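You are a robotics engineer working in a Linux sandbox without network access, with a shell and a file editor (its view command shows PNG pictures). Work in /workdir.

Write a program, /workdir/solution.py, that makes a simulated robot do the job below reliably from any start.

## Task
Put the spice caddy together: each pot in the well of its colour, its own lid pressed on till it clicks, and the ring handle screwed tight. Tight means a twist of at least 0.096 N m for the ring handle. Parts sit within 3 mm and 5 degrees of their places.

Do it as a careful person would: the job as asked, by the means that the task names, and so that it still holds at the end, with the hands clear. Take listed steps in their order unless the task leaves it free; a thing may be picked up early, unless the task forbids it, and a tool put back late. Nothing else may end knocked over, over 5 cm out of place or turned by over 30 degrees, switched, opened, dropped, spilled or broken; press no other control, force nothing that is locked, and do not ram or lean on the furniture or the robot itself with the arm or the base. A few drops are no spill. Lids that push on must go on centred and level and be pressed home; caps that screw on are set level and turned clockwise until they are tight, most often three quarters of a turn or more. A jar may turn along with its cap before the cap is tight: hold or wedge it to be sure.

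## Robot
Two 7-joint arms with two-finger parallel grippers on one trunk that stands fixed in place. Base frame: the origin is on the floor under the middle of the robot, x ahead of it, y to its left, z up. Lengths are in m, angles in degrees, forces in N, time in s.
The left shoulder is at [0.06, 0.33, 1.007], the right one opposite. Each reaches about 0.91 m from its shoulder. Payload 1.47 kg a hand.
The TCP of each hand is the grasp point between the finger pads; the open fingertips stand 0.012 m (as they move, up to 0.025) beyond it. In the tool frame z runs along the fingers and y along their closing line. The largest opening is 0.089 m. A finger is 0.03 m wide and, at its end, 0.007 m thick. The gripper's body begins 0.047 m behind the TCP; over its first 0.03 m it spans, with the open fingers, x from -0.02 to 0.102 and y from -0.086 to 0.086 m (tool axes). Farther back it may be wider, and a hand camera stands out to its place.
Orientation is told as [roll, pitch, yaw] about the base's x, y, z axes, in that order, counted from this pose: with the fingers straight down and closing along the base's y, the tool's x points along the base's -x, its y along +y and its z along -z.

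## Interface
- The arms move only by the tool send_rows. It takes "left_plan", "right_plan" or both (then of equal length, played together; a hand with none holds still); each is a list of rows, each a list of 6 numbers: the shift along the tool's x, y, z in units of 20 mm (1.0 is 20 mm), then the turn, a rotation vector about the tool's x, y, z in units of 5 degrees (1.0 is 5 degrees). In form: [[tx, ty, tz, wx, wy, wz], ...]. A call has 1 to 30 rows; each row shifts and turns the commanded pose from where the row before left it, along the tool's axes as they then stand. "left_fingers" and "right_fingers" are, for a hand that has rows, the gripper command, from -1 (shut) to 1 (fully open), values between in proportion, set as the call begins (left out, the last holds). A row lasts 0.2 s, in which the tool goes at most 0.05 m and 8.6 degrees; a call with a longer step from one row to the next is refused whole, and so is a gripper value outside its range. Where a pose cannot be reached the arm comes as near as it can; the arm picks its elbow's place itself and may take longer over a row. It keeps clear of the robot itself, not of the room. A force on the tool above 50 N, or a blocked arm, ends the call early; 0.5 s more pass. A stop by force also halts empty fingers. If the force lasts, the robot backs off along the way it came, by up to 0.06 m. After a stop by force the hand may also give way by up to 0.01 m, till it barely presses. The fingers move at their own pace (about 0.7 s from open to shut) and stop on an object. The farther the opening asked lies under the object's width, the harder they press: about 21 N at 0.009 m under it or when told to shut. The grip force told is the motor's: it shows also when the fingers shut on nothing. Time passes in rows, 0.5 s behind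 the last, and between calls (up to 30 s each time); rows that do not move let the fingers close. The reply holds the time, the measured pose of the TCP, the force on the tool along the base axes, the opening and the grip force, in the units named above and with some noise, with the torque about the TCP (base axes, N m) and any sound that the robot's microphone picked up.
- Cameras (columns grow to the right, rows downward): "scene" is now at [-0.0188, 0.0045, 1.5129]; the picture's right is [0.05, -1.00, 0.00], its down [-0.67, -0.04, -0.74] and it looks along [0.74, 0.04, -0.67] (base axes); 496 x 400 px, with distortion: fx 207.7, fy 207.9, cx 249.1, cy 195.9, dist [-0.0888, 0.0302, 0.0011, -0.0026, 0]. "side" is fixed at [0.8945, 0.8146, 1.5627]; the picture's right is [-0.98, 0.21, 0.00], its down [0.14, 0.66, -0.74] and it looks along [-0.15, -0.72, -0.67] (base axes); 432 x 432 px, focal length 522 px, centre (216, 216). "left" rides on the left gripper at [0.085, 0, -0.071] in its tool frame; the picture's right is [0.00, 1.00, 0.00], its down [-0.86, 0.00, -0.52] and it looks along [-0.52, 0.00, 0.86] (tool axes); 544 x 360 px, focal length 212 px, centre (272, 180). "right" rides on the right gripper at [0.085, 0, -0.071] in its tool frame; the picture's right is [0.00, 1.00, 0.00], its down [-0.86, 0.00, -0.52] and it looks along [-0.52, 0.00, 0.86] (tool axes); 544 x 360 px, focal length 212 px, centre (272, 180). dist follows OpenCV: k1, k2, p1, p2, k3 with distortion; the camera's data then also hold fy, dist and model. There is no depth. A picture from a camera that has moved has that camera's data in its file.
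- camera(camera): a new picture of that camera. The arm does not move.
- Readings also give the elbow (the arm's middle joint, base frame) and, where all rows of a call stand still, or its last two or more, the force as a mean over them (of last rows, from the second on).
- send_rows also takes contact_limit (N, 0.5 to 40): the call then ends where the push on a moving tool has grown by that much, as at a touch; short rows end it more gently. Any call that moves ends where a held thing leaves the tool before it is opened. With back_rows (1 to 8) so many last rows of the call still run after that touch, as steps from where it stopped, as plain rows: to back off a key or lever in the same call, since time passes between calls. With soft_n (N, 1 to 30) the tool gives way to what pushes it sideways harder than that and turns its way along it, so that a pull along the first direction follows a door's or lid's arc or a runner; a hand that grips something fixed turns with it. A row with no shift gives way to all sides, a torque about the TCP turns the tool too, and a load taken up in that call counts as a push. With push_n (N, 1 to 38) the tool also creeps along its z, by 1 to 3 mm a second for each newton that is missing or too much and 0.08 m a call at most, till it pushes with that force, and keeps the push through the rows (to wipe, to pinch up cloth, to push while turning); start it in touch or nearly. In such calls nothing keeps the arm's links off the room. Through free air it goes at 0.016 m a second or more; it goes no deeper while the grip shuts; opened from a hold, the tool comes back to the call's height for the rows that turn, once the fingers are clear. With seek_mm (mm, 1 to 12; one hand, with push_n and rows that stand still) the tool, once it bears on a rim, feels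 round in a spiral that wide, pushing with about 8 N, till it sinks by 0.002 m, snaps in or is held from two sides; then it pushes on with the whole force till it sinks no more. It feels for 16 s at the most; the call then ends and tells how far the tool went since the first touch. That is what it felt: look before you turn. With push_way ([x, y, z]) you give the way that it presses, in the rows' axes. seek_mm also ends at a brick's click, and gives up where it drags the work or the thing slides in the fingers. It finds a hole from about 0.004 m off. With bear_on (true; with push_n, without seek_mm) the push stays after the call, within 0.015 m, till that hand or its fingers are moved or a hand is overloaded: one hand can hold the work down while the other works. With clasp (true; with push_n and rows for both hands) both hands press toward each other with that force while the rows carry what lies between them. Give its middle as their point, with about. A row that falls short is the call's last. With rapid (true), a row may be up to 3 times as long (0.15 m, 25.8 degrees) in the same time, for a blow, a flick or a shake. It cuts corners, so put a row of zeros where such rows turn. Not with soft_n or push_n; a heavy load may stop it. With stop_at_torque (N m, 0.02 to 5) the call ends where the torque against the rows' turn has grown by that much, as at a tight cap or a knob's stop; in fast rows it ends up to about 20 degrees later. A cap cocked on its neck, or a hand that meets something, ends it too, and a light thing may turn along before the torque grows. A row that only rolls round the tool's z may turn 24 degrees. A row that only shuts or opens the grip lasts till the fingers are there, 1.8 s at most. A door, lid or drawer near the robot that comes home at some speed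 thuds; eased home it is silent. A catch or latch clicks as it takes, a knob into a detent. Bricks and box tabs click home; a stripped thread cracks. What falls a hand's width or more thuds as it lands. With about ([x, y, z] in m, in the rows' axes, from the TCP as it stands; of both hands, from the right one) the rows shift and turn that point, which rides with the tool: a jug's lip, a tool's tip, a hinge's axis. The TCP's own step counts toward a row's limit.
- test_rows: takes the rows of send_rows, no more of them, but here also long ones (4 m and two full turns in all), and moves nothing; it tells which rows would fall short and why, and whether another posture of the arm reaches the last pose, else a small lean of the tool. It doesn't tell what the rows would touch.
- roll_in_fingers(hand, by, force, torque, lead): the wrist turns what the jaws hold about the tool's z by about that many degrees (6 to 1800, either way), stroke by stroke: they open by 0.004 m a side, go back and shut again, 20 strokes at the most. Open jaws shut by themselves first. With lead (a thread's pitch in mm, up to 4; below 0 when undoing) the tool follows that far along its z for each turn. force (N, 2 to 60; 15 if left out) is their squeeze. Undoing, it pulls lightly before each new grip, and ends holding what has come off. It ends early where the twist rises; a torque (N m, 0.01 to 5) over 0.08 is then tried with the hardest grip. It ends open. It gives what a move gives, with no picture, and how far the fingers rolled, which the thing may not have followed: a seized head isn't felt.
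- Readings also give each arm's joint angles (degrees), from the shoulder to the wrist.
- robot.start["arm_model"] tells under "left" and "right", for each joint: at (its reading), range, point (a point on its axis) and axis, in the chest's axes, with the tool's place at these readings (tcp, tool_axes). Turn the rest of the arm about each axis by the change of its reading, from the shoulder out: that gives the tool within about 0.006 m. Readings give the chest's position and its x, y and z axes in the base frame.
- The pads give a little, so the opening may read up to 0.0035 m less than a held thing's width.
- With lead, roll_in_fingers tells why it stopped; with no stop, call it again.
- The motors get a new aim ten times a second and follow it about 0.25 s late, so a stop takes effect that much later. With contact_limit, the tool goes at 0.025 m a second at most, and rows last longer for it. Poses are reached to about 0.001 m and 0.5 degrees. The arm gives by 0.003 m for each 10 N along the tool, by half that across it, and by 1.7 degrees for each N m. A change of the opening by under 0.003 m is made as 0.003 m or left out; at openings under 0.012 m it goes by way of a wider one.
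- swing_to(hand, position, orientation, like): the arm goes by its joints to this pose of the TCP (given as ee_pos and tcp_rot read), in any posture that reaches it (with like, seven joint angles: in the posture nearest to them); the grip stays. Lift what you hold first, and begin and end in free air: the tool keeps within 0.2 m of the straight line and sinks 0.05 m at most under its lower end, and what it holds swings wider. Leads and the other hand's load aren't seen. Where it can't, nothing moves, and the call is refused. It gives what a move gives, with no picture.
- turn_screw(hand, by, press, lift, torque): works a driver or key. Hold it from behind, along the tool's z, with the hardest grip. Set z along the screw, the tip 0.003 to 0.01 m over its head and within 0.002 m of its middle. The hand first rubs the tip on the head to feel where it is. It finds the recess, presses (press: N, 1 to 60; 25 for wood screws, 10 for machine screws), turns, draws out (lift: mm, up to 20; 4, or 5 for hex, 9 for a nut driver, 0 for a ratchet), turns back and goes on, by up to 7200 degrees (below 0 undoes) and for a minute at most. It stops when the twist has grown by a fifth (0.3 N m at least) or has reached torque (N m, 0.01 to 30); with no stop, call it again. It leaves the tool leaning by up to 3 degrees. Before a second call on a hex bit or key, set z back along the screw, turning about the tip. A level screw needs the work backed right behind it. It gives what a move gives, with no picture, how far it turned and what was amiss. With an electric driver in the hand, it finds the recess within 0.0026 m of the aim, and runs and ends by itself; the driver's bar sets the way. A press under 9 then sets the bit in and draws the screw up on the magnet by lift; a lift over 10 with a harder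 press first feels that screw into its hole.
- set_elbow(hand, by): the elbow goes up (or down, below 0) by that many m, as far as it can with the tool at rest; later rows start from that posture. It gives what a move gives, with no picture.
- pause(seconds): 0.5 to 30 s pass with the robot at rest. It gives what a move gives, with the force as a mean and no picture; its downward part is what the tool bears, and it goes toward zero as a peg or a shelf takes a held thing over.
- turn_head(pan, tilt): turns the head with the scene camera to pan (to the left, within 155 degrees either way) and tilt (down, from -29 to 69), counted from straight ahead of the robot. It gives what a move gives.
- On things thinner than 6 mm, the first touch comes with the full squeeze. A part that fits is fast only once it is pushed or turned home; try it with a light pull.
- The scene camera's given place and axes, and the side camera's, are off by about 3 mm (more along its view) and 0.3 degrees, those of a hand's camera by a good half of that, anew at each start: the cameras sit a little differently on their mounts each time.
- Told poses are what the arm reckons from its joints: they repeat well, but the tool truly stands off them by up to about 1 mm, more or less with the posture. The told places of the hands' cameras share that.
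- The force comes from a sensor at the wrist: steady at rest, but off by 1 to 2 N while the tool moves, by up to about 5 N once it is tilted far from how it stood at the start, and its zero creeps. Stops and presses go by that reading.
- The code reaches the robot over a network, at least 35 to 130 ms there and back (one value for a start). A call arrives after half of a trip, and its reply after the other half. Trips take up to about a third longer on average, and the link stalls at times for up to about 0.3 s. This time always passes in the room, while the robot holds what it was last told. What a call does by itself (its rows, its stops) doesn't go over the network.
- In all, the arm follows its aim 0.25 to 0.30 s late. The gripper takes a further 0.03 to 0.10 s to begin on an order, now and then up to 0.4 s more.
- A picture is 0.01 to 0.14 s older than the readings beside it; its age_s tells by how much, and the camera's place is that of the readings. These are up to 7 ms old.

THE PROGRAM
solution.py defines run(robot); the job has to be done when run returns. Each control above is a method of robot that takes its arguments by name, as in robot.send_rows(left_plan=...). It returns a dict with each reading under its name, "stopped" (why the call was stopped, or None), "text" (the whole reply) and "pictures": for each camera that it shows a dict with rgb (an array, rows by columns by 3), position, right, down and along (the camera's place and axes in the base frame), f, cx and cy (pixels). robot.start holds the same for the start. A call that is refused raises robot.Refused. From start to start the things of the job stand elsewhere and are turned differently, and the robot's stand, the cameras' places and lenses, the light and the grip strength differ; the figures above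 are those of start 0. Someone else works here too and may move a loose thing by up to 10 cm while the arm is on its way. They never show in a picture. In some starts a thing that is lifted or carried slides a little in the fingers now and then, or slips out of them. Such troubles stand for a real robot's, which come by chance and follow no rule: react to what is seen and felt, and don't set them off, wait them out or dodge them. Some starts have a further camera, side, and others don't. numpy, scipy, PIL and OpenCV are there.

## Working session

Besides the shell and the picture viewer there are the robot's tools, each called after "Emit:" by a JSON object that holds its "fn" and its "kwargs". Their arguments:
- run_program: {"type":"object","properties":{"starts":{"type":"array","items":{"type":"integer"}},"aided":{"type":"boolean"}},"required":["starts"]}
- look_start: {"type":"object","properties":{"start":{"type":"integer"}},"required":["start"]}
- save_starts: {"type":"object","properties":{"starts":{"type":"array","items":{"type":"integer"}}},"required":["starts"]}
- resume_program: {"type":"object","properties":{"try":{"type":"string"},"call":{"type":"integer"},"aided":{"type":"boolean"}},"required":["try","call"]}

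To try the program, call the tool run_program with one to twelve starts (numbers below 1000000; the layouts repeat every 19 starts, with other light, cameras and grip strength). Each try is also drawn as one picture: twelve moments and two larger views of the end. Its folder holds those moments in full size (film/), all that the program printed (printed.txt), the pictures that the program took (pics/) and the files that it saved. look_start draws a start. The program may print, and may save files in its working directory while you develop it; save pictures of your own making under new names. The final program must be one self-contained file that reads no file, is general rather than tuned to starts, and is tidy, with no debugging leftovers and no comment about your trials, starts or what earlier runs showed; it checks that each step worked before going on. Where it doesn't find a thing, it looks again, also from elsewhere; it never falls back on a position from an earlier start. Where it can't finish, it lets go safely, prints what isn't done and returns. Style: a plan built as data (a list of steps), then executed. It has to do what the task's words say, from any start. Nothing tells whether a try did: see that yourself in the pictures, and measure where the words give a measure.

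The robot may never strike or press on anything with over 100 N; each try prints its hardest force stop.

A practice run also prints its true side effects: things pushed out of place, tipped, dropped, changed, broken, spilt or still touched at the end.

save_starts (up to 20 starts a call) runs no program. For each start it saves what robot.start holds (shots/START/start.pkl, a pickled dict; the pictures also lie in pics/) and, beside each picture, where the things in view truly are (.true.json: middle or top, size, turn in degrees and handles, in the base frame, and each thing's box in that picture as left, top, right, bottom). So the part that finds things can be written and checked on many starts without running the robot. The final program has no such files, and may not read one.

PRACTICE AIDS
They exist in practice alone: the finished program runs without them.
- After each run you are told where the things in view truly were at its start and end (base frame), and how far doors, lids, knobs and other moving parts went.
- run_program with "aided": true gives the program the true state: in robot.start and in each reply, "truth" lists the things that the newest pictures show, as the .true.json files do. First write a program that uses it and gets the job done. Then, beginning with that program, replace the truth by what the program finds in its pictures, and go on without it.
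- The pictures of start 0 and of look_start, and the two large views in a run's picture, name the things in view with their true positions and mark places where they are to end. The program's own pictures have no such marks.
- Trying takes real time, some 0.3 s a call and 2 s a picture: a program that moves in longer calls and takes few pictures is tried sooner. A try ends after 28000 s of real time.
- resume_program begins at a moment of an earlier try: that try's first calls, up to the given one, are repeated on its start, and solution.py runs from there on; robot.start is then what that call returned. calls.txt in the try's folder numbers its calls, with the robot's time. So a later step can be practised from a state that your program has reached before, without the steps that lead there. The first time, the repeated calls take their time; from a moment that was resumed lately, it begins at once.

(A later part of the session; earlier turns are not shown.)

Emit:
{"fn": "run_program", "kwargs": {"starts": [101,203,305,407,509,611,713,815,917,1019]}}

```text
start 101: the program ran to its end; ended at 786 s after 384 calls; force stops 0; side effects: none; picture: runs/031_start101/film.png
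truly, at the start (base frame, m): caddy plate middle [0.673, 0.04, 0.758], turned -107.0 degrees; red spice pot middle [0.626, 0.273, 0.77], turned -95.0 degrees; green spice pot middle [0.775, 0.268, 0.77], turned -113.0 degrees; blue spice pot middle [0.605, 0.204, 0.77], turned -90.0 degrees; white spice pot middle [0.709, 0.193, 0.77], turned -87.0 degrees; ring handle middle [0.698, -0.248, 0.757], turned 92.0 degrees; red pot lid middle [0.661, -0.146, 0.769], turned -145.0 degrees; green pot lid middle [0.564, -0.157, 0.769], turned -94.0 degrees; blue pot lid middle [0.758, -0.207, 0.769], turned 123.0 degrees; white pot lid middle [0.568, -0.269, 0.769], turned 177.0 degrees; water jug middle [0.65, 0.7, 0.855], turned -160.0 degrees
truly, at the end (base frame, m): caddy plate middle [0.671, 0.04, 0.758], turned -107.0 degrees; red spice pot middle [0.647, 0.084, 0.774], turned -124.0 degrees; green spice pot middle [0.626, 0.016, 0.774], turned -113.0 degrees; blue spice pot middle [0.695, -0.004, 0.774], turned -135.0 degrees; white spice pot middle [0.715, 0.063, 0.774], turned -27.0 degrees; ring handle middle [0.671, 0.04, 0.811], turned -103.0 degrees; red pot lid middle [0.647, 0.084, 0.807], turned 178.0 degrees; green pot lid middle [0.626, 0.016, 0.807], turned -72.0 degrees; blue pot lid middle [0.695, -0.004, 0.807], turned 108.0 degrees; white pot lid middle [0.715, 0.063, 0.807], turned -153.0 degrees; water jug middle [0.65, 0.7, 0.855], turned -160.0 degrees; plain brass plate middle [0.75, -0.41, 0.76], turned 0.0 degrees
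press the red lid on: the right arm stopped: stopped in row 8 (right hand): the held thing left the tool; the commanded pose is now the measured one
press the green lid on: the left arm stopped: stopped in row 4 (left hand): the held thing left the tool; the commanded pose is now the measured one
set the ring handle on the stud: the right arm stopped: stopped in row 9 (right hand): the held thing left the tool; the commanded pose is now the measured one
The spice caddy is together.

start 203: the program ran to its end; ended at 640 s after 324 calls; force stops 0; side effects: none; picture: runs/031_start203/film.png
truly, at the start (base frame, m): caddy plate middle [0.666, 0.055, 0.758], turned -99.0 degrees; red spice pot middle [0.584, 0.289, 0.77], turned -57.0 degrees; green spice pot middle [0.807, 0.224, 0.77], turned -50.0 degrees; blue spice pot middle [0.603, 0.196, 0.77], turned -98.0 degrees; white spice pot middle [0.701, 0.231, 0.77], turned -79.0 degrees; ring handle middle [0.781, -0.137, 0.757], turned 139.0 degrees; red pot lid middle [0.583, -0.144, 0.769], turned 5.0 degrees; green pot lid middle [0.544, -0.256, 0.769], turned -13.0 degrees; blue pot lid middle [0.68, -0.124, 0.769], turned 138.0 degrees; white pot lid middle [0.661, -0.241, 0.769], turned -41.0 degrees; plain brass plate middle [0.75, -0.41, 0.76], turned 0.0 degrees
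truly, at the end (base frame, m): caddy plate middle [0.666, 0.055, 0.758], turned -99.0 degrees; red spice pot middle [0.637, 0.095, 0.774], turned -73.0 degrees; green spice pot middle [0.625, 0.025, 0.774], turned -37.0 degrees; blue spice pot middle [0.695, 0.015, 0.774], turned -114.0 degrees; white spice pot middle [0.706, 0.085, 0.774], turned -139.0 degrees; ring handle middle [0.666, 0.055, 0.811], turned -163.0 degrees; red pot lid middle [0.637, 0.095, 0.807], turned 34.0 degrees; green pot lid middle [0.625, 0.025, 0.807], turned 1.0 degrees; blue pot lid middle [0.695, 0.015, 0.807], turned 151.0 degrees; white pot lid middle [0.706, 0.085, 0.807], turned -27.0 degrees; water jug middle [0.65, 0.7, 0.855], turned -160.0 degrees; plain brass plate middle [0.75, -0.41, 0.76], turned 0.0 degrees
The spice caddy is together.

start 305: the program ran to its end; ended at 563 s after 232 calls; force stops 0; side effects: none; picture: runs/031_start305/film.png
truly, at the start (base frame, m): caddy plate middle [0.68, -0.059, 0.758], turned -89.0 degrees; red spice pot middle [0.606, 0.225, 0.77], turned -68.0 degrees; green spice pot middle [0.786, 0.222, 0.77], turned -67.0 degrees; blue spice pot middle [0.584, 0.078, 0.77], turned -102.0 degrees; white spice pot middle [0.67, 0.126, 0.77], turned -73.0 degrees; ring handle middle [0.743, -0.228, 0.757], turned -139.0 degrees; red pot lid middle [0.577, -0.208, 0.769], turned -78.0 degrees; green pot lid middle [0.768, -0.347, 0.769], turned 118.0 degrees; blue pot lid middle [0.64, -0.298, 0.769], turned -98.0 degrees; white pot lid middle [0.558, -0.323, 0.769], turned 89.0 degrees
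truly, at the end (base frame, m): caddy plate middle [0.681, -0.059, 0.758], turned -89.0 degrees; red spice pot middle [0.645, -0.025, 0.774], turned -83.0 degrees; green spice pot middle [0.657, 0.162, 0.77], turned -159.0 degrees; blue spice pot middle [0.717, -0.094, 0.774], turned -99.0 degrees; white spice pot middle [0.716, -0.022, 0.774], turned -55.0 degrees; ring handle middle [0.743, -0.228, 0.757], turned -139.0 degrees; red pot lid middle [0.577, -0.208, 0.769], turned -78.0 degrees; green pot lid middle [0.768, -0.347, 0.769], turned 118.0 degrees; blue pot lid middle [0.64, -0.298, 0.769], turned -98.0 degrees; white pot lid middle [0.558, -0.323, 0.769], turned 89.0 degrees; water jug middle [0.65, 0.6, 0.855], turned -160.0 degrees; plain brass plate middle [0.75, -0.51, 0.76], turned 0.0 degrees
put the white pot in its well: the right arm stopped: stopped in row 5 (right hand): the held thing left the tool; the commanded pose is now the measured one
put the white pot in its well: the left arm stopped: stopped in row 4 (left hand): the held thing left the tool; the commanded pose is now the measured one
put the green pot in its well: the left arm stopped: stopped in row 10 (left hand): the held thing left the tool; the commanded pose is now the measured one
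put the green pot in its well: the green pot is not where it was
put the green pot in its well: the green pot is not where it was
put the green pot in its well: the green pot is not where it was
put the green pot in its well: the green pot is not where it was
put the green pot in its well: the green pot is not where it was
put the green pot in its well: the green pot is not where it was
Not done: put the green pot in its well; press the blue lid on; press the white lid on; press the red lid on; press the green lid on; set the ring handle on the stud; screw the ring handle tight; see that everything still holds

start 407: the program ran to its end; ended at 790 s after 369 calls; force stops 0; side effects: none; picture: runs/031_start407/film.png
truly, at the start (base frame, m): caddy plate middle [0.688, 0.057, 0.758], turned -94.0 degrees; red spice pot middle [0.613, 0.33, 0.77], turned -73.0 degrees; green spice pot middle [0.814, 0.311, 0.77], turned -118.0 degrees; blue spice pot middle [0.589, 0.253, 0.77], turned -98.0 degrees; white spice pot middle [0.7, 0.2, 0.77], turned -89.0 degrees; ring handle middle [0.74, -0.132, 0.757], turned -157.0 degrees; red pot lid middle [0.557, -0.117, 0.769], turned 170.0 degrees; green pot lid middle [0.747, -0.251, 0.769], turned -104.0 degrees; blue pot lid middle [0.644, -0.254, 0.769], turned -18.0 degrees; white pot lid middle [0.56, -0.249, 0.769], turned 49.0 degrees; water jug middle [0.65, 0.7, 0.855], turned -160.0 degrees
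truly, at the end (base frame, m): caddy plate middle [0.681, 0.049, 0.758], turned -94.0 degrees; red spice pot middle [0.648, 0.087, 0.774], turned -89.0 degrees; green spice pot middle [0.644, 0.017, 0.774], turned -163.0 degrees; blue spice pot middle [0.715, 0.012, 0.774], turned -142.0 degrees; white spice pot middle [0.719, 0.083, 0.774], turned -50.0 degrees; ring handle middle [0.681, 0.049, 0.811], turned -162.0 degrees; red pot lid middle [0.648, 0.087, 0.807], turned -161.0 degrees; green pot lid middle [0.644, 0.017, 0.807], turned -74.0 degrees; blue pot lid middle [0.715, 0.012, 0.807], turned -2.0 degrees; white pot lid middle [0.719, 0.083, 0.807], turned 77.0 degrees; water jug middle [0.65, 0.7, 0.855], turned -160.0 degrees; plain brass plate middle [0.75, -0.41, 0.76], turned 0.0 degrees
put the white pot in its well: the left arm stopped: stopped in row 5 (left hand): the held thing left the tool; the commanded pose is now the measured one
The spice caddy is together.

start 509: the program ran to its end; ended at 650 s after 314 calls; force stops 0; side effects: none; picture: runs/031_start509/film.png
truly, at the start (base frame, m): caddy plate middle [0.685, -0.048, 0.758], turned -80.0 degrees; red spice pot middle [0.573, 0.2, 0.77], turned -83.0 degrees; green spice pot middle [0.74, 0.237, 0.77], turned -123.0 degrees; blue spice pot middle [0.592, 0.108, 0.77], turned -105.0 degrees; white spice pot middle [0.764, 0.14, 0.77], turned -87.0 degrees; ring handle middle [0.743, -0.211, 0.757], turned 73.0 degrees; red pot lid middle [0.576, -0.251, 0.769], turned 54.0 degrees; green pot lid middle [0.786, -0.305, 0.769], turned -80.0 degrees; blue pot lid middle [0.667, -0.337, 0.769], turned -107.0 degrees; white pot lid middle [0.568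, -0.356, 0.769], turned -161.0 degrees
truly, at the end (base frame, m): caddy plate middle [0.685, -0.048, 0.758], turned -80.0 degrees; red spice pot middle [0.645, -0.02, 0.774], turned -97.0 degrees; green spice pot middle [0.657, -0.089, 0.774], turned -138.0 degrees; blue spice pot middle [0.726, -0.077, 0.774], turned -106.0 degrees; white spice pot middle [0.714, -0.007, 0.774], turned -131.0 degrees; ring handle middle [0.685, -0.048, 0.811], turned -108.0 degrees; red pot lid middle [0.645, -0.02, 0.807], turned 70.0 degrees; green pot lid middle [0.657, -0.089, 0.807], turned -65.0 degrees; blue pot lid middle [0.726, -0.077, 0.807], turned -92.0 degrees; white pot lid middle [0.714, -0.007, 0.807], turned -131.0 degrees; water jug middle [0.65, 0.6, 0.855], turned -160.0 degrees; plain brass plate middle [0.75, -0.51, 0.76], turned 0.0 degrees
The spice caddy is together.

start 611: the program ran to its end; ended at 659 s after 337 calls; force stops 0; side effects: none; picture: runs/031_start611/film.png
truly, at the start (base frame, m): caddy plate middle [0.707, 0.072, 0.758], turned -90.0 degrees; red spice pot middle [0.56, 0.287, 0.77], turned -76.0 degrees; green spice pot middle [0.783, 0.273, 0.77], turned -71.0 degrees; blue spice pot middle [0.566, 0.089, 0.77], turned -60.0 degrees; white spice pot middle [0.678, 0.206, 0.77], turned -108.0 degrees; ring handle middle [0.769, -0.13, 0.757], turned -167.0 degrees; red pot lid middle [0.661, -0.113, 0.769], turned 138.0 degrees; green pot lid middle [0.57, -0.134, 0.769], turned -67.0 degrees; blue pot lid middle [0.759, -0.241, 0.769], turned 111.0 degrees; white pot lid middle [0.623, -0.247, 0.769], turned 152.0 degrees; plain brass plate middle [0.75, -0.41, 0.76], turned 0.0 degrees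; spice caddy leaflet middle [1.013, -0.243, 0.875], turned -135.0 degrees
truly, at the end (base frame, m): caddy plate middle [0.707, 0.072, 0.758], turned -90.0 degrees; red spice pot middle [0.672, 0.107, 0.774], turned -91.0 degrees; green spice pot middle [0.672, 0.037, 0.774], turned -56.0 degrees; blue spice pot middle [0.742, 0.037, 0.774], turned -60.0 degrees; white spice pot middle [0.743, 0.108, 0.774], turned 176.0 degrees; ring handle middle [0.707, 0.072, 0.811], turned 22.0 degrees; red pot lid middle [0.672, 0.107, 0.807], turned 154.0 degrees; green pot lid middle [0.672, 0.037, 0.807], turned -52.0 degrees; blue pot lid middle [0.742, 0.037, 0.807], turned 141.0 degrees; white pot lid middle [0.743, 0.108, 0.807], turned -178.0 degrees; water jug middle [0.65, 0.7, 0.855], turned -160.0 degrees; plain brass plate middle [0.75, -0.41, 0.76], turned 0.0 degrees
put the white pot in its well: the white pot is not where it was
The spice caddy is together.

start 713: the program ran to its end; ended at 755 s after 386 calls; force stops 0; side effects: none; picture: runs/031_start713/film.png
truly, at the start (base frame, m): caddy plate middle [0.756, 0.058, 0.758], turned -81.0 degrees; red spice pot middle [0.569, 0.288, 0.77], turned -112.0 degrees; green spice pot middle [0.65, 0.307, 0.77], turned -88.0 degrees; blue spice pot middle [0.59, 0.104, 0.77], turned -83.0 degrees; white spice pot middle [0.734, 0.204, 0.77], turned -66.0 degrees; ring handle middle [0.743, -0.092, 0.757], turned 170.0 degrees; red pot lid middle [0.619, -0.107, 0.769], turned -107.0 degrees; green pot lid middle [0.723, -0.196, 0.769], turned -6.0 degrees; blue pot lid middle [0.635, -0.24, 0.769], turned 74.0 degrees; white pot lid middle [0.542, -0.261, 0.769],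 turned -86.0 degrees
truly, at the end (base frame, m): caddy plate middle [0.754, 0.059, 0.758], turned -81.0 degrees; red spice pot middle [0.715, 0.088, 0.774], turned -127.0 degrees; green spice pot middle [0.725, 0.018, 0.774], turned -118.0 degrees; blue spice pot middle [0.795, 0.029, 0.774], turned -100.0 degrees; white spice pot middle [0.784, 0.099, 0.774], turned -112.0 degrees; ring handle middle [0.754, 0.059, 0.811], turned -153.0 degrees; red pot lid middle [0.715, 0.088, 0.807], turned -92.0 degrees; green pot lid middle [0.725, 0.018, 0.807], turned 9.0 degrees; blue pot lid middle [0.795, 0.029, 0.807], turned 104.0 degrees; white pot lid middle [0.784, 0.099, 0.807], turned -57.0 degrees; water jug middle [0.65, 0.7, 0.855], turned -160.0 degrees; plain brass plate middle [0.75, -0.41, 0.76], turned 0.0 degrees
put the blue pot in its well: the left arm stopped: stopped in row 4 (left hand): the held thing left the tool; the commanded pose is now the measured one
put the red pot in its well: the right arm stopped: stopped in row 4 (right hand): the held thing left the tool; the commanded pose is now the measured one
The spice caddy is together.

start 815: the program ran to its end; ended at 625 s after 317 calls; force stops 0; side effects: none; picture: runs/031_start815/film.png
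truly, at the start (base frame, m): caddy plate middle [0.676, 0.168, 0.758], turned -91.0 degrees; red spice pot middle [0.575, 0.386, 0.77], turned -64.0 degrees; green spice pot middle [0.682, 0.41, 0.77], turned -66.0 degrees; blue spice pot middle [0.618, 0.309, 0.77], turned -95.0 degrees; white spice pot middle [0.693, 0.316, 0.77], turned -96.0 degrees; ring handle middle [0.783, -0.034, 0.757], turned 162.0 degrees; red pot lid middle [0.645, -0.017, 0.769], turned 89.0 degrees; green pot lid middle [0.573, -0.016, 0.769], turned -176.0 degrees; blue pot lid middle [0.646, -0.156, 0.769], turned 40.0 degrees; white pot lid middle [0.552, -0.104, 0.769], turned -4.0 degrees
truly, at the end (base frame, m): caddy plate middle [0.675, 0.168, 0.758], turned -91.0 degrees; red spice pot middle [0.64, 0.203, 0.774], turned -79.0 degrees; green spice pot middle [0.64, 0.133, 0.774], turned 158.0 degrees; blue spice pot middle [0.71, 0.133, 0.774], turned -110.0 degrees; white spice pot middle [0.711, 0.202, 0.774], turned -170.0 degrees; ring handle middle [0.675, 0.168, 0.811], turned -149.0 degrees; red pot lid middle [0.64, 0.203, 0.807], turned 104.0 degrees; green pot lid middle [0.64, 0.133, 0.807], turned -162.0 degrees; blue pot lid middle [0.71, 0.133, 0.807], turned 55.0 degrees; white pot lid middle [0.711, 0.202, 0.807], turned 27.0 degrees; plain brass plate middle [0.75, -0.31, 0.76], turned 0.0 degrees
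The spice caddy is together.

start 917: the program ran to its end; ended at 616 s after 312 calls; force stops 0; side effects: none; picture: runs/031_start917/film.png
truly, at the start (base frame, m): caddy plate middle [0.715, 0.031, 0.758], turned -100.0 degrees; red spice pot middle [0.611, 0.296, 0.77], turned -84.0 degrees; green spice pot middle [0.738, 0.308, 0.77], turned -105.0 degrees; blue spice pot middle [0.561, 0.181, 0.77], turned -87.0 degrees; white spice pot middle [0.671, 0.211, 0.77], turned -62.0 degrees; ring handle middle [0.533, -0.255, 0.757], turned -180.0 degrees; red pot lid middle [0.736, -0.156, 0.769], turned -95.0 degrees; green pot lid middle [0.661, -0.107, 0.769], turned 1.0 degrees; blue pot lid middle [0.745, -0.236, 0.769], turned -24.0 degrees; white pot lid middle [0.642, -0.253, 0.769], turned 72.0 degrees
truly, at the end (base frame, m): caddy plate middle [0.713, 0.032, 0.758], turned -100.0 degrees; red spice pot middle [0.685, 0.074, 0.774], turned -100.0 degrees; green spice pot middle [0.673, 0.003, 0.774], turned -106.0 degrees; blue spice pot middle [0.742, -0.009, 0.774], turned -104.0 degrees; white spice pot middle [0.755, 0.061, 0.774], turned -61.0 degrees; ring handle middle [0.713, 0.032, 0.811], turned 23.0 degrees; red pot lid middle [0.685, 0.074, 0.807], turned -80.0 degrees; green pot lid middle [0.673, 0.003, 0.807], turned 15.0 degrees; blue pot lid middle [0.742, -0.009, 0.807], turned -11.0 degrees; white pot lid middle [0.755, 0.061, 0.807], turned 102.0 degrees; water jug middle [0.65, 0.7, 0.855], turned -160.0 degrees; plain brass plate middle [0.75, -0.41, 0.76], turned 0.0 degrees
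The spice caddy is together.

start 1019: the program ran to its end; ended at 656 s after 327 calls; force stops 0; side effects: none; picture: runs/031_start1019/film.png
truly, at the start (base frame, m): caddy plate middle [0.683, -0.072, 0.758], turned -65.0 degrees; red spice pot middle [0.6, 0.225, 0.77], turned -88.0 degrees; green spice pot middle [0.715, 0.216, 0.77], turned -89.0 degrees; blue spice pot middle [0.583, 0.148, 0.77], turned -88.0 degrees; white spice pot middle [0.703, 0.131, 0.77], turned -115.0 degrees; ring handle middle [0.656, -0.194, 0.762], turned 154.0 degrees; red pot lid middle [0.779, -0.25, 0.769], turned 103.0 degrees; green pot lid middle [0.63, -0.332, 0.769], turned 57.0 degrees; blue pot lid middle [0.746, -0.336, 0.769], turned -97.0 degrees; white pot lid middle [0.545, -0.355, 0.769], turned -174.0 degrees
truly, at the end (base frame, m): caddy plate middle [0.682, -0.072, 0.758], turned -65.0 degrees; red spice pot middle [0.636, -0.054, 0.774], turned -104.0 degrees; green spice pot middle [0.665, -0.119, 0.774], turned -89.0 degrees; blue spice pot middle [0.73, -0.088, 0.774], turned -117.0 degrees; white spice pot middle [0.7, -0.025, 0.774], turned -146.0 degrees; ring handle middle [0.682, -0.072, 0.811], turned -114.0 degrees; red pot lid middle [0.636, -0.054, 0.807], turned 133.0 degrees; green pot lid middle [0.665, -0.119, 0.807], turned 71.0 degrees; blue pot lid middle [0.73, -0.088, 0.807], turned -81.0 degrees; white pot lid middle [0.7, -0.025, 0.807], turned -146.0 degrees; water jug middle [0.65, 0.6, 0.855], turned -160.0 degrees; plain brass plate middle [0.75, -0.51, 0.76], turned 0.0 degrees
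The spice caddy is together.
```

View /workdir/runs/031_start305/film.png

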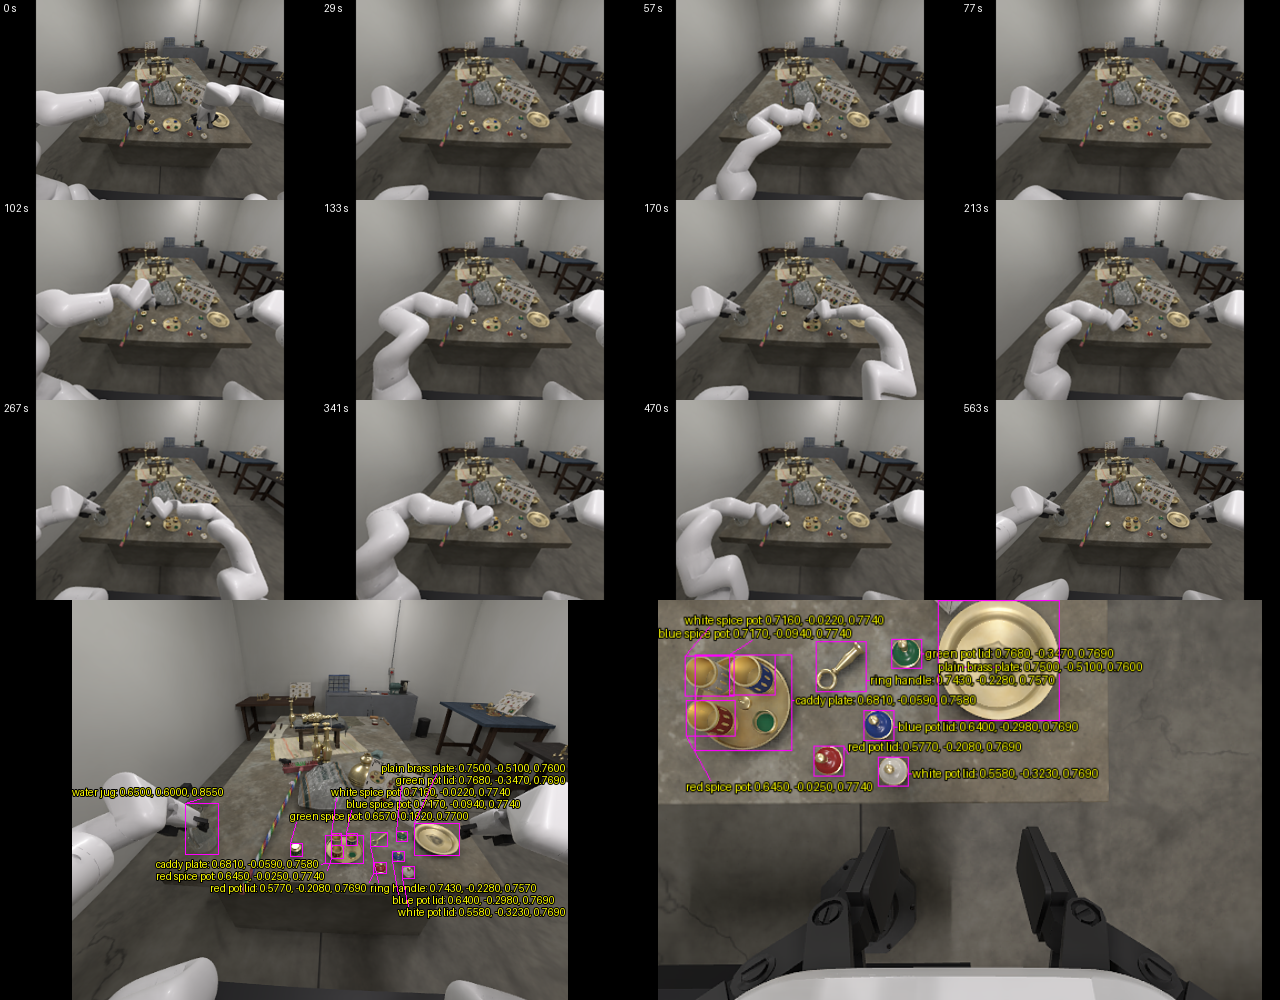

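```bash
cd /workdir; ls runs/031_start305 runs/031_start305/pics | head -80; grep -n camera runs/031_start305/calls.txt | tail -40
```

```text
runs/031_start305:
calls.txt
film
film.png
pics
printed.txt
solution.py

runs/031_start305/pics:
000_left.json
000_left.png
000_right.json
000_right.png
000_scene.json
000_scene.png
000_side.json
000_side.png
008_right.json
008_right.png
012_left.json
012_left.png
016_right.json
016_right.png
020_left.json
020_left.png
024_left.json
024_left.png
029_left.json
029_left.png
037_left.json
037_left.png
043_left.json
043_left.png
046_left.json
046_left.png
050_right.json
050_right.png
054_right.json
054_right.png
066_left.json
066_left.png
070_right.json
070_right.png
074_left.json
074_left.png
078_left.json
078_left.png
086_left.json
086_left.png
094_right.json
094_right.png
097_right.json
097_right.png
102_right.json
102_right.png
111_right.json
111_right.png
118_left.json
118_left.png
121_left.json
121_left.png
124_left.json
124_left.png
129_left.json
129_left.png
140_left.json
140_left.png
142_left.json
142_left.png
145_left.json
145_left.png
148_left.json
148_left.png
157_left.json
157_left.png
161_right.json
161_right.png
163_right.json
163_right.png
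166_right.json
96:96 190.7 s camera
99:99 194.9 s camera
103:103 201.2 s camera
113:113 217.0 s camera
115:115 220.8 s camera
117:117 226.9 s camera
120:120 230.9 s camera
128:128 244.3 s camera
131:131 253.5 s camera
133:133 260.3 s camera
136:136 264.5 s camera
143:143 276.0 s camera
146:146 285.9 s camera
149:149 290.2 s camera
154:154 299.1 s camera
156:156 304.6 s camera
158:158 306.9 s camera
160:160 309.6 s camera
162:162 341.4 s camera
164:164 343.7 s camera
166:166 346.5 s camera
172:172 389.6 s camera
174:174 394.9 s camera
176:176 397.2 s camera
178:178 399.9 s camera
180:180 431.7 s camera
182:182 434.0 s camera
184:184 436.7 s camera
190:190 479.6 s camera
194:194 491.2 s camera
197:197 495.2 s camera
203:203 505.1 s camera
205:205 511.2 s camera
208:208 515.1 s camera
212:212 521.0 s camera
214:214 528.1 s camera
217:217 532.2 s camera
221:221 539.3 s camera
223:223 547.3 s camera
226:226 551.3 s camera
```

```bash
cd /workdir/runs/031_start305/pics && ls *.png | tail -26 | tr '\n' ' '; python3 - <<'E'
import cv2,glob,numpy as np
fs=sorted(glob.glob('*.png'))
fs=[f for f in fs if int(f[:3])>=157]
ims=[]
for f in fs[:20]:
    im=cv2.imread(f); cv2.putText(im,f,(5,20),0,.7,(0,255,255),2); ims.append(cv2.resize(im,None,fx=.75,fy=.75,interpolation=cv2.INTER_AREA))
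while len(ims)%4: ims.append(ims[0]*0)
cv2.imwrite('/workdir/dev/m305.png',np.vstack([np.hstack(ims[i:i+4]) for i in range(0,len(ims),4)]))
E
cat /workdir/src/b_xsearch.py
```

```text
187_left.png 189_left.png 191_left.png 193_left.png 196_left.png 198_left.png 200_left.png 207_left.png 209_left.png 211_left.png 214_left.png 217_left.png 219_left.png 221_left.png 228_left.png 232_right.png 236_right.png 242_left.png 244_left.png 247_left.png 251_left.png 254_left.png 257_left.png 261_left.png 263_left.png 266_left.png # ---------------------------------------------------------------- searching for a part that has fallen

def attitudes(kind):
    """The ways in which a part may lie or lean, close enough to home in from."""
    if kind == "handle":
        leaning = product(range(0, 360, 10), (-68, -50, -35, -20, -7, 5, 20), (0, 60, 120))
        return ([lying(UP, yaw, slope).R @ turn(UP, roll) for yaw, slope, roll in leaning]
                + [turn(UP, yaw) for yaw in range(0, 180, 20)])
    return [lying(UP, yaw, tilt - 90).R for tilt in range(0, 181, 15)
            for yaw in np.linspace(0, 360, 1 + int(24 * np.sin(np.radians(tilt))), endpoint=False)]


def visible_edges(view, thing, others):
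    points, along = edges_of(thing, view.eye)
    seen = view.shows(points, thing, others)
    return points[seen], along[seen]


def softened(edges, pixels):
    parts = edges.view(np.float32).reshape(*edges.shape, 2)
    return cv2.GaussianBlur(parts, (0, 0), pixels * ZOOM).view(np.complex64)[..., 0]


def strange_edges(view, known):
    """The edges in a picture that the known things do not account for."""
    expected = np.zeros_like(view.edges)
    for thing in known:
        points, along = visible_edges(view, thing, known)
        along = along / np.linalg.norm(along, axis=1, keepdims=True)
        for slide in np.linspace(-0.003, 0.003, 13):
            expected[view.pixels(points + slide * along)] = view.normals(points, along)
    agreement = view.edges * softened(expected, 0.8)
    return view.edges * (agreement.real <= np.maximum(0.6 * abs(agreement), 0.04 * abs(view.edges)))


def likely_places(views, edges, known, near):
    """Where the middle of a part might be: clear of known things, with strange edges round it in all pictures."""
    places = at_height(near, TABLE + 0.04) + lattice((0.2, 0.004), (0.2, 0.004), (0.032, 0.004))
    for view, strange in zip(views, edges):
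        busy = cv2.GaussianBlur(abs(strange), (0, 0), 10 * ZOOM) > 0.05
        places = places[view.read(busy | ~view.free, places) & ~view.bare(places)]
    for thing in known:
        places = places[~within(thing.pose.inverse().place(places), thing.kind, 0.003)]
    return places


def home_in(views, edges, thing, known, steps):
    """Shifts and turns a thing freely to where the pictures bear it out best. Returns it and the match."""
    for step in steps:
        angle = np.degrees(step / 0.025)
        shifts, middle = lattice(*[(2 * step, step)] * 3), thing.middle
        spin = 2 * angle if thing.kind == "handle" else 0
        turns = [turn(thing.pose.R @ by, 1) for by in lattice((angle, angle), (angle, angle), (spin, 2 * angle))]
        lines = [visible_edges(view, thing, known) for view in views]
        scores = sum(np.array([view.match(middle + (points - middle) @ R.T, along @ R.T, shifts, image) for R in turns])
                     * len(points) for view, image, (points, along) in zip(views, edges, lines))
        scores /= sum(len(points) for points, _ in lines) + 40
        best = np.unravel_index(scores.argmax(), scores.shape)
        thing = thing.around(middle + shifts[best[1]], turns[best[0]] @ thing.pose.R)
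    return thing, scores.max()


def could_rest(thing, known, play):
    """Whether a thing is borne by the table or by known things without reaching into them, within some play."""
    sunk = thing.at(thing.pose.raised(-0.007 - play))
    near = [other for other in known if apart(other.middle, thing.middle) < 0.15]
    return (thing.surface()[:, 2].min() > TABLE - play and not any(overlap(thing, other, play) for other in near)
            and (sunk.surface()[:, 2].min() < TABLE or any(overlap(sunk, other, 0.0) for other in near)))


def guesses_at(places, views, edges, thing):
    """For each attitude and each patch of the places, the thing where it matches best; the best of them first."""
    patches, guesses = np.unique(places // 0.07, axis=0, return_inverse=True)[1].ravel(), []
    for patch, R in product(np.unique(patches), attitudes(thing.kind)):
        middles = places[patches == patch]
        probe = thing.around(middles.mean(axis=0), R)
        scores = sum(view.sweep(*visible_edges(view, probe, []), probe.middle, middles, image)
                     for view, image in zip(views, edges))
        guesses.append((thing.around(middles[scores.argmax()], R), scores.max()))
    return best_first(guesses)


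def search(views, thing, known, near):
    """Looks for a part in whatever attitude, in pictures from several sides. Returns a list of (thing, match)."""
    def plausible(guess, play):
        colours = [colour_of(view, guess, known) for view in views if thing.colour]
        return colours.count(thing.colour) * 2 >= len(colours) - colours.count("") and could_rest(guess, known, play)

    edges = [strange_edges(view, known) for view in views]
    rough, soft = ([softened(image, pixels) for image in edges] for pixels in (2.0, 1.0))
    leads = []
    for guess, _ in guesses_at(likely_places(views, edges, known, near), views, rough, thing)[:500]:
        rivals = sum(np.linalg.norm(lead.middle - guess.middle) < 0.012 for lead in leads)
        if len(leads) < 48 and rivals < 8 and plausible(guess, 0.011):
            leads.append(guess)
    fits = best_first(home_in(views, soft, lead, known, (0.002, 0.002)) for lead in leads)
    leads = [fitted for fitted, _ in fits if plausible(fitted, 0.007)][:10]
    fits = [home_in(views, edges, lead, known, (0.001, 0.001, 0.001, 0.0005)) for lead in leads]
    return [(fitted, match) for fitted, match in fits if match > 0.2 and plausible(fitted, 0.006)]
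```

View /workdir/dev/m305.png

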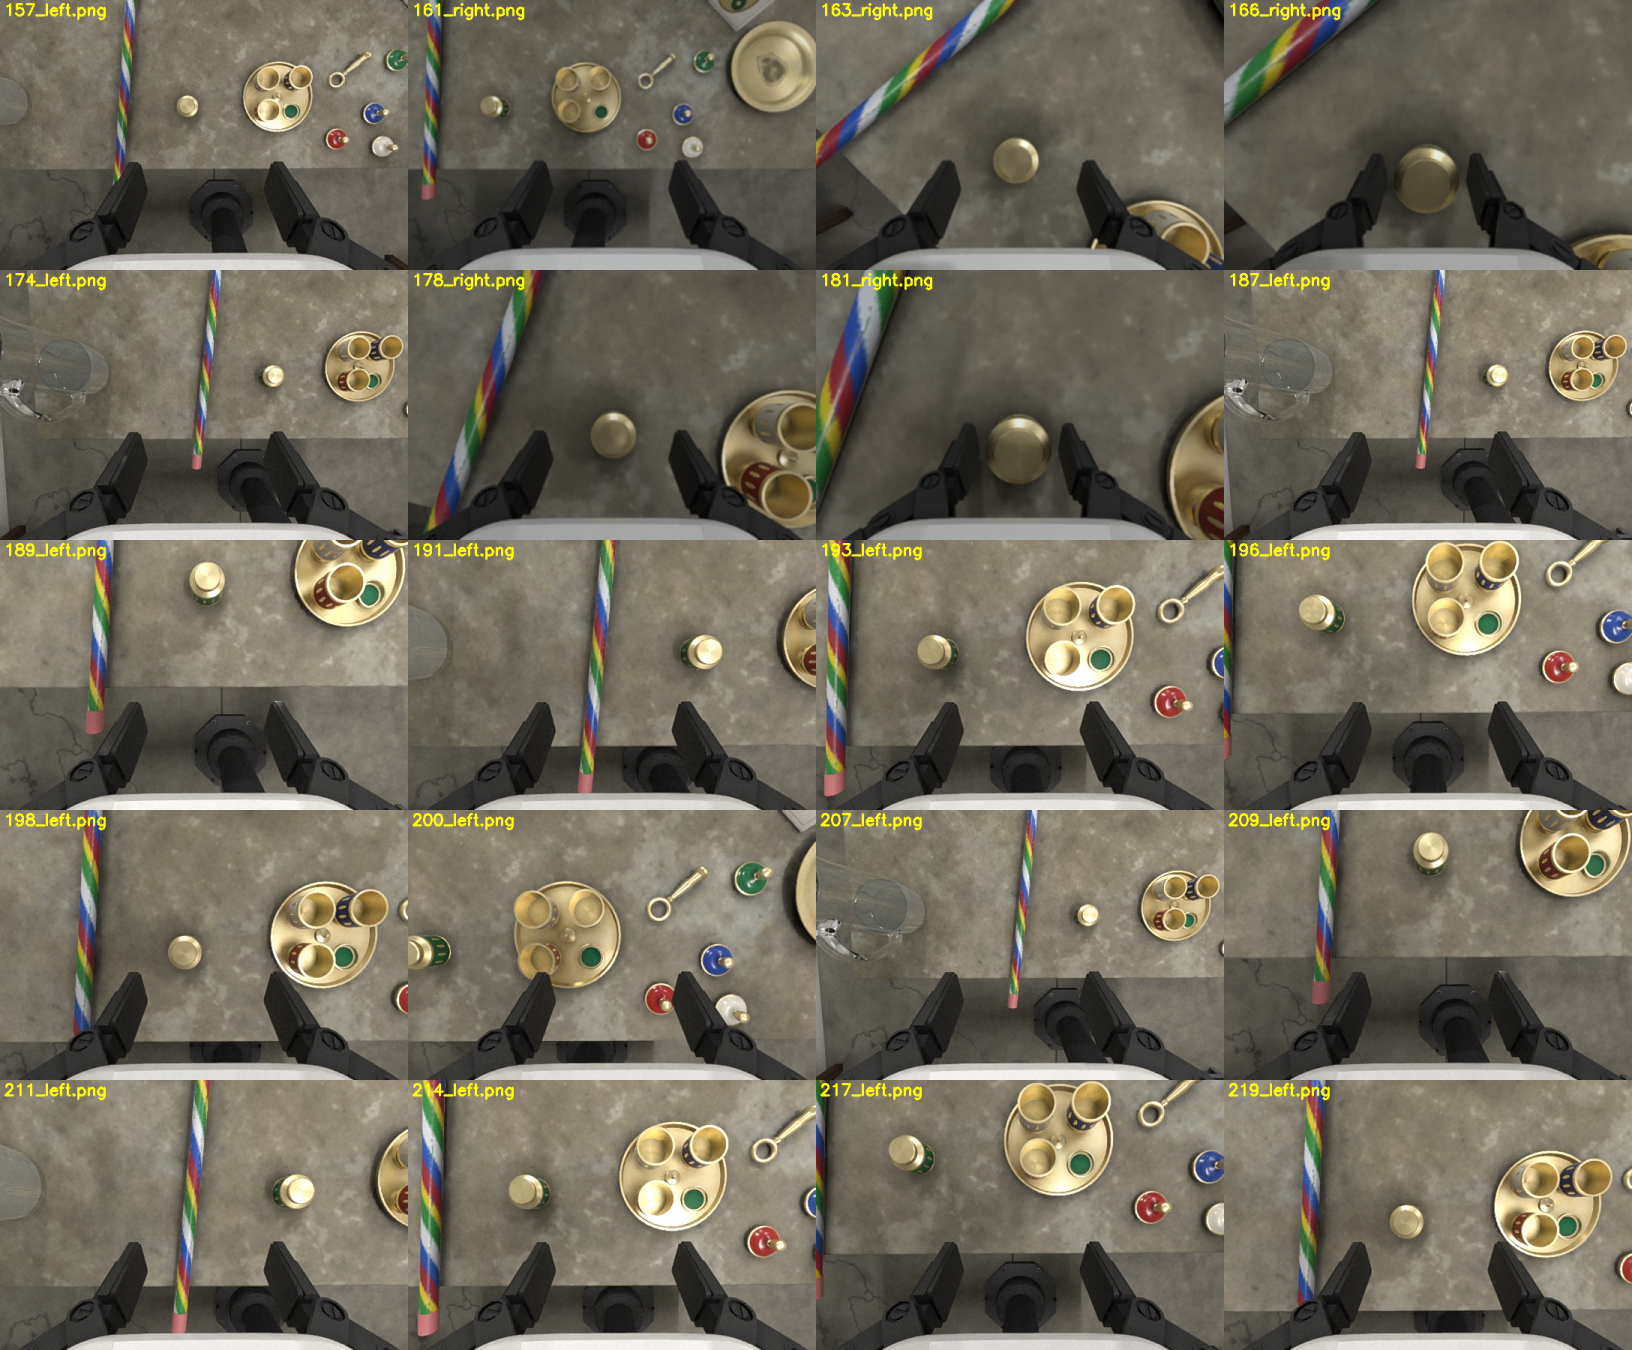

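```bash
cd /workdir && cat src/a_base.py
```

```text
"""Puts the spice caddy together: pots into their wells, lids pressed on, ring handle screwed tight.

Lengths are in metres, angles in degrees, forces in newtons. Everything is found with the hand cameras.
"""
from collections import Counter
from contextlib import suppress
from functools import cache
from itertools import product
from typing import NamedTuple

import cv2
import numpy as np
from scipy.spatial.transform import Rotation

UP = np.array([0.0, 0.0, 1.0])
TABLE = 0.75
COLOURS = ("blue", "white", "red", "green")     # anticlockwise round the plate, the first on its x axis
WELL_CIRCLE = 0.05                              # from the plate's middle to a well's
WELL_FLOOR = 0.004                              # over the table
LID_SEAT = 0.0345                               # a closed lid's underside over its pot's
THREAD_START = 0.013                            # the flange over the table where the thread takes
PITCH = 0.001
RING_MIDDLE = 0.085                             # over the flange
ON_ITS_SIDE = {"pot": (0.0253, 0.0), "lid": (0.025, 35.0), "handle": (0.0115, 4.6)}    # height of the origin, slope

# Outlines as (radius, height) from the underside up. The handle's ring is not part of its outline.
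OUTLINE = {kind: np.array(points) / 1000 for kind, points in {
    "plate": [(84, 0), (84, 10)],
    "pot": [(18, 0), (18, 6), (25, 9.5), (25, 37), (25.5, 37), (25.5, 40)],
    "lid": [(22, 0), (22, 5.5), (26, 5.5), (26, 7.5), (23.7, 7.5), (20, 13), (15, 16.3), (4.5, 18.5),
            (4.5, 24), (8, 25), (8, 33), (0, 38)],
    "handle": [(11.5, 0), (11.5, 3.5), (7.3, 10), (6.7, 21), (8, 30), (4.7, 60), (6.5, 64.5), (4, 68)],
}.items()}
RING_RADIUS, RING_TUBE = 0.01575, 0.0036
HEIGHT = {"plate": 0.010, "pot": 0.040, "lid": 0.038, "handle": 0.104}


class Setback(Exception):
    """A step went wrong in a way that another attempt may put right."""


class OutOfReach(Setback):
    """An arm fell short of a pose."""


# ---------------------------------------------------------------- geometry

def way(angle):
    return np.array([np.cos(np.radians(angle)), np.sin(np.radians(angle)), 0.0 * angle]).T


def bearing(vector):
    return float(np.degrees(np.arctan2(vector[1], vector[0])))


def wrap(angle):
    return (angle + 180) % 360 - 180


def turn(axis, angle):
    return Rotation.from_rotvec(np.asarray(axis, float) * angle, degrees=True).as_matrix()


def at_height(point, z):
    return np.array([point[0], point[1], z])


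def apart(a, b):
    """Level distance."""
    return np.linalg.norm((np.asarray(a) - b)[..., :2], axis=-1)


class Pose(NamedTuple):
    p: np.ndarray
    R: np.ndarray

    def __matmul__(self, other):
        return Pose(self.place(other.p), self.R @ other.R)

    def inverse(self):
        return Pose(-self.p @ self.R, self.R.T)

    def place(self, points):
        return self.p + np.asarray(points) @ self.R.T

    def shifted(self, by):
        return Pose(self.p + by, self.R)

    def raised(self, by):
        return self.shifted(UP * by)

    def turned(self, R, about):
        return Pose(about + R @ (self.p - about), R @ self.R)


def upright(base, yaw=0.0):
    return Pose(np.asarray(base, float), turn(UP, yaw))


def lying(base, direction, slope):
    """A thing's z axis points toward `direction` and dips by `slope`; its x axis is level."""
    return Pose(np.asarray(base, float), turn(UP, direction + 90) @ turn([1, 0, 0], 90 + slope))


def tool_axes(heading, tilt):
    """Fingers down and leaning by `tilt` toward `heading`, which is also the camera's side."""
    return turn(UP, heading) @ turn([0, -1, 0], tilt) @ np.diag([1.0, -1.0, -1.0])


class Thing(NamedTuple):
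    """A part. Its pose has the origin in the middle of its underside and z along its axis."""
    kind: str
    colour: str
    pose: Pose

    @property
    def name(self):
        return f"{self.colour} {self.kind}".strip()

    @property
    def stands(self):
        return self.pose.R[2, 2] > 0.7

    @property
    def middle(self):
        return self.pose.place(UP * HEIGHT[self.kind] / 2)

    def at(self, pose):
        return self._replace(pose=pose)

    def spun(self, angle):
        return self.at(self.pose @ upright(np.zeros(3), angle))

    def around(self, middle, R):
        """The thing with its middle at this place and its axes as given."""
        return self.at(Pose(middle - R[:, 2] * HEIGHT[self.kind] / 2, R))

    def settled(self):
        """The thing at rest on the bare table, below where it is."""
        if self.stands:
            return self.at(upright(at_height(self.pose.p, TABLE), bearing(self.pose.R[:, 0])))
        height, slope = ON_ITS_SIDE[self.kind]
        return self.at(lying(at_height(self.pose.p, TABLE + height), bearing(self.pose.R[:, 2]), slope))

    def rests_within(self, distance, angle):
        """Whether the thing is about as it would be at rest on the bare table."""
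        rest = self.settled()
        axes = [2, 1] if self.kind == "handle" and not self.stands else [2]
        cosines = abs(np.diag(rest.pose.R.T @ self.pose.R))[axes]
        return abs(rest.middle[2] - self.middle[2]) < distance and cosines.min() > np.cos(np.radians(angle))

    @property
    def rests(self):
        return self.rests_within(1e-4, 0.1)

    def grounded(self):
        """The thing lowered till it touches the table."""
        return self.at(self.pose.raised(TABLE - self.surface()[:, 2].min()))

    def surface(self, inset=0.0):
        """Points all over the thing, or so far under its skin."""
        radii, heights = OUTLINE[self.kind].T
        z = np.linspace(inset, heights[-1] - inset, 12)
        around = way(np.arange(0, 360, 30))
        points = [max(r - inset, 0) * around + UP * h for r, h in zip(np.interp(z, heights, radii), z)]
        if self.kind == "handle":
            points.append(UP * RING_MIDDLE + (RING_RADIUS + RING_TUBE - inset) * around[:, [0, 2, 1]])
        return self.pose.place(np.vstack(points))

    def bulk(self):
        """Upright cylinders (x, y, radius, top) that together hold the thing."""
        discs = {"plate": [(0.084, 0.010), (0.012, 0.017)], "pot": [(0.0255, 0.005), (0.0255, 0.040)],
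                 "lid": [(0.026, 0.013), (0.008, 0.038)],
                 "handle": [(0.0115, 0.005), (0.01, 0.03), (0.01, 0.055), (0.02, 0.085), (0.012, 0.104)]}
        radii, heights = np.array(discs[self.kind]).T
        centres = self.pose.place(np.outer(heights, UP))
        return np.c_[centres[:, :2], radii, centres[:, 2] + radii * np.hypot(*self.pose.R[:2, 2])]


def well_of(plate, colour):
    return plate.pose.place(WELL_CIRCLE * way(90 * COLOURS.index(colour)) + UP * WELL_FLOOR)


def fingertip(opening):
    """How far the fingertips stand beyond the TCP."""
    return np.sqrt(0.055 ** 2 - (opening / 2 - 0.008) ** 2) - 0.0297
```

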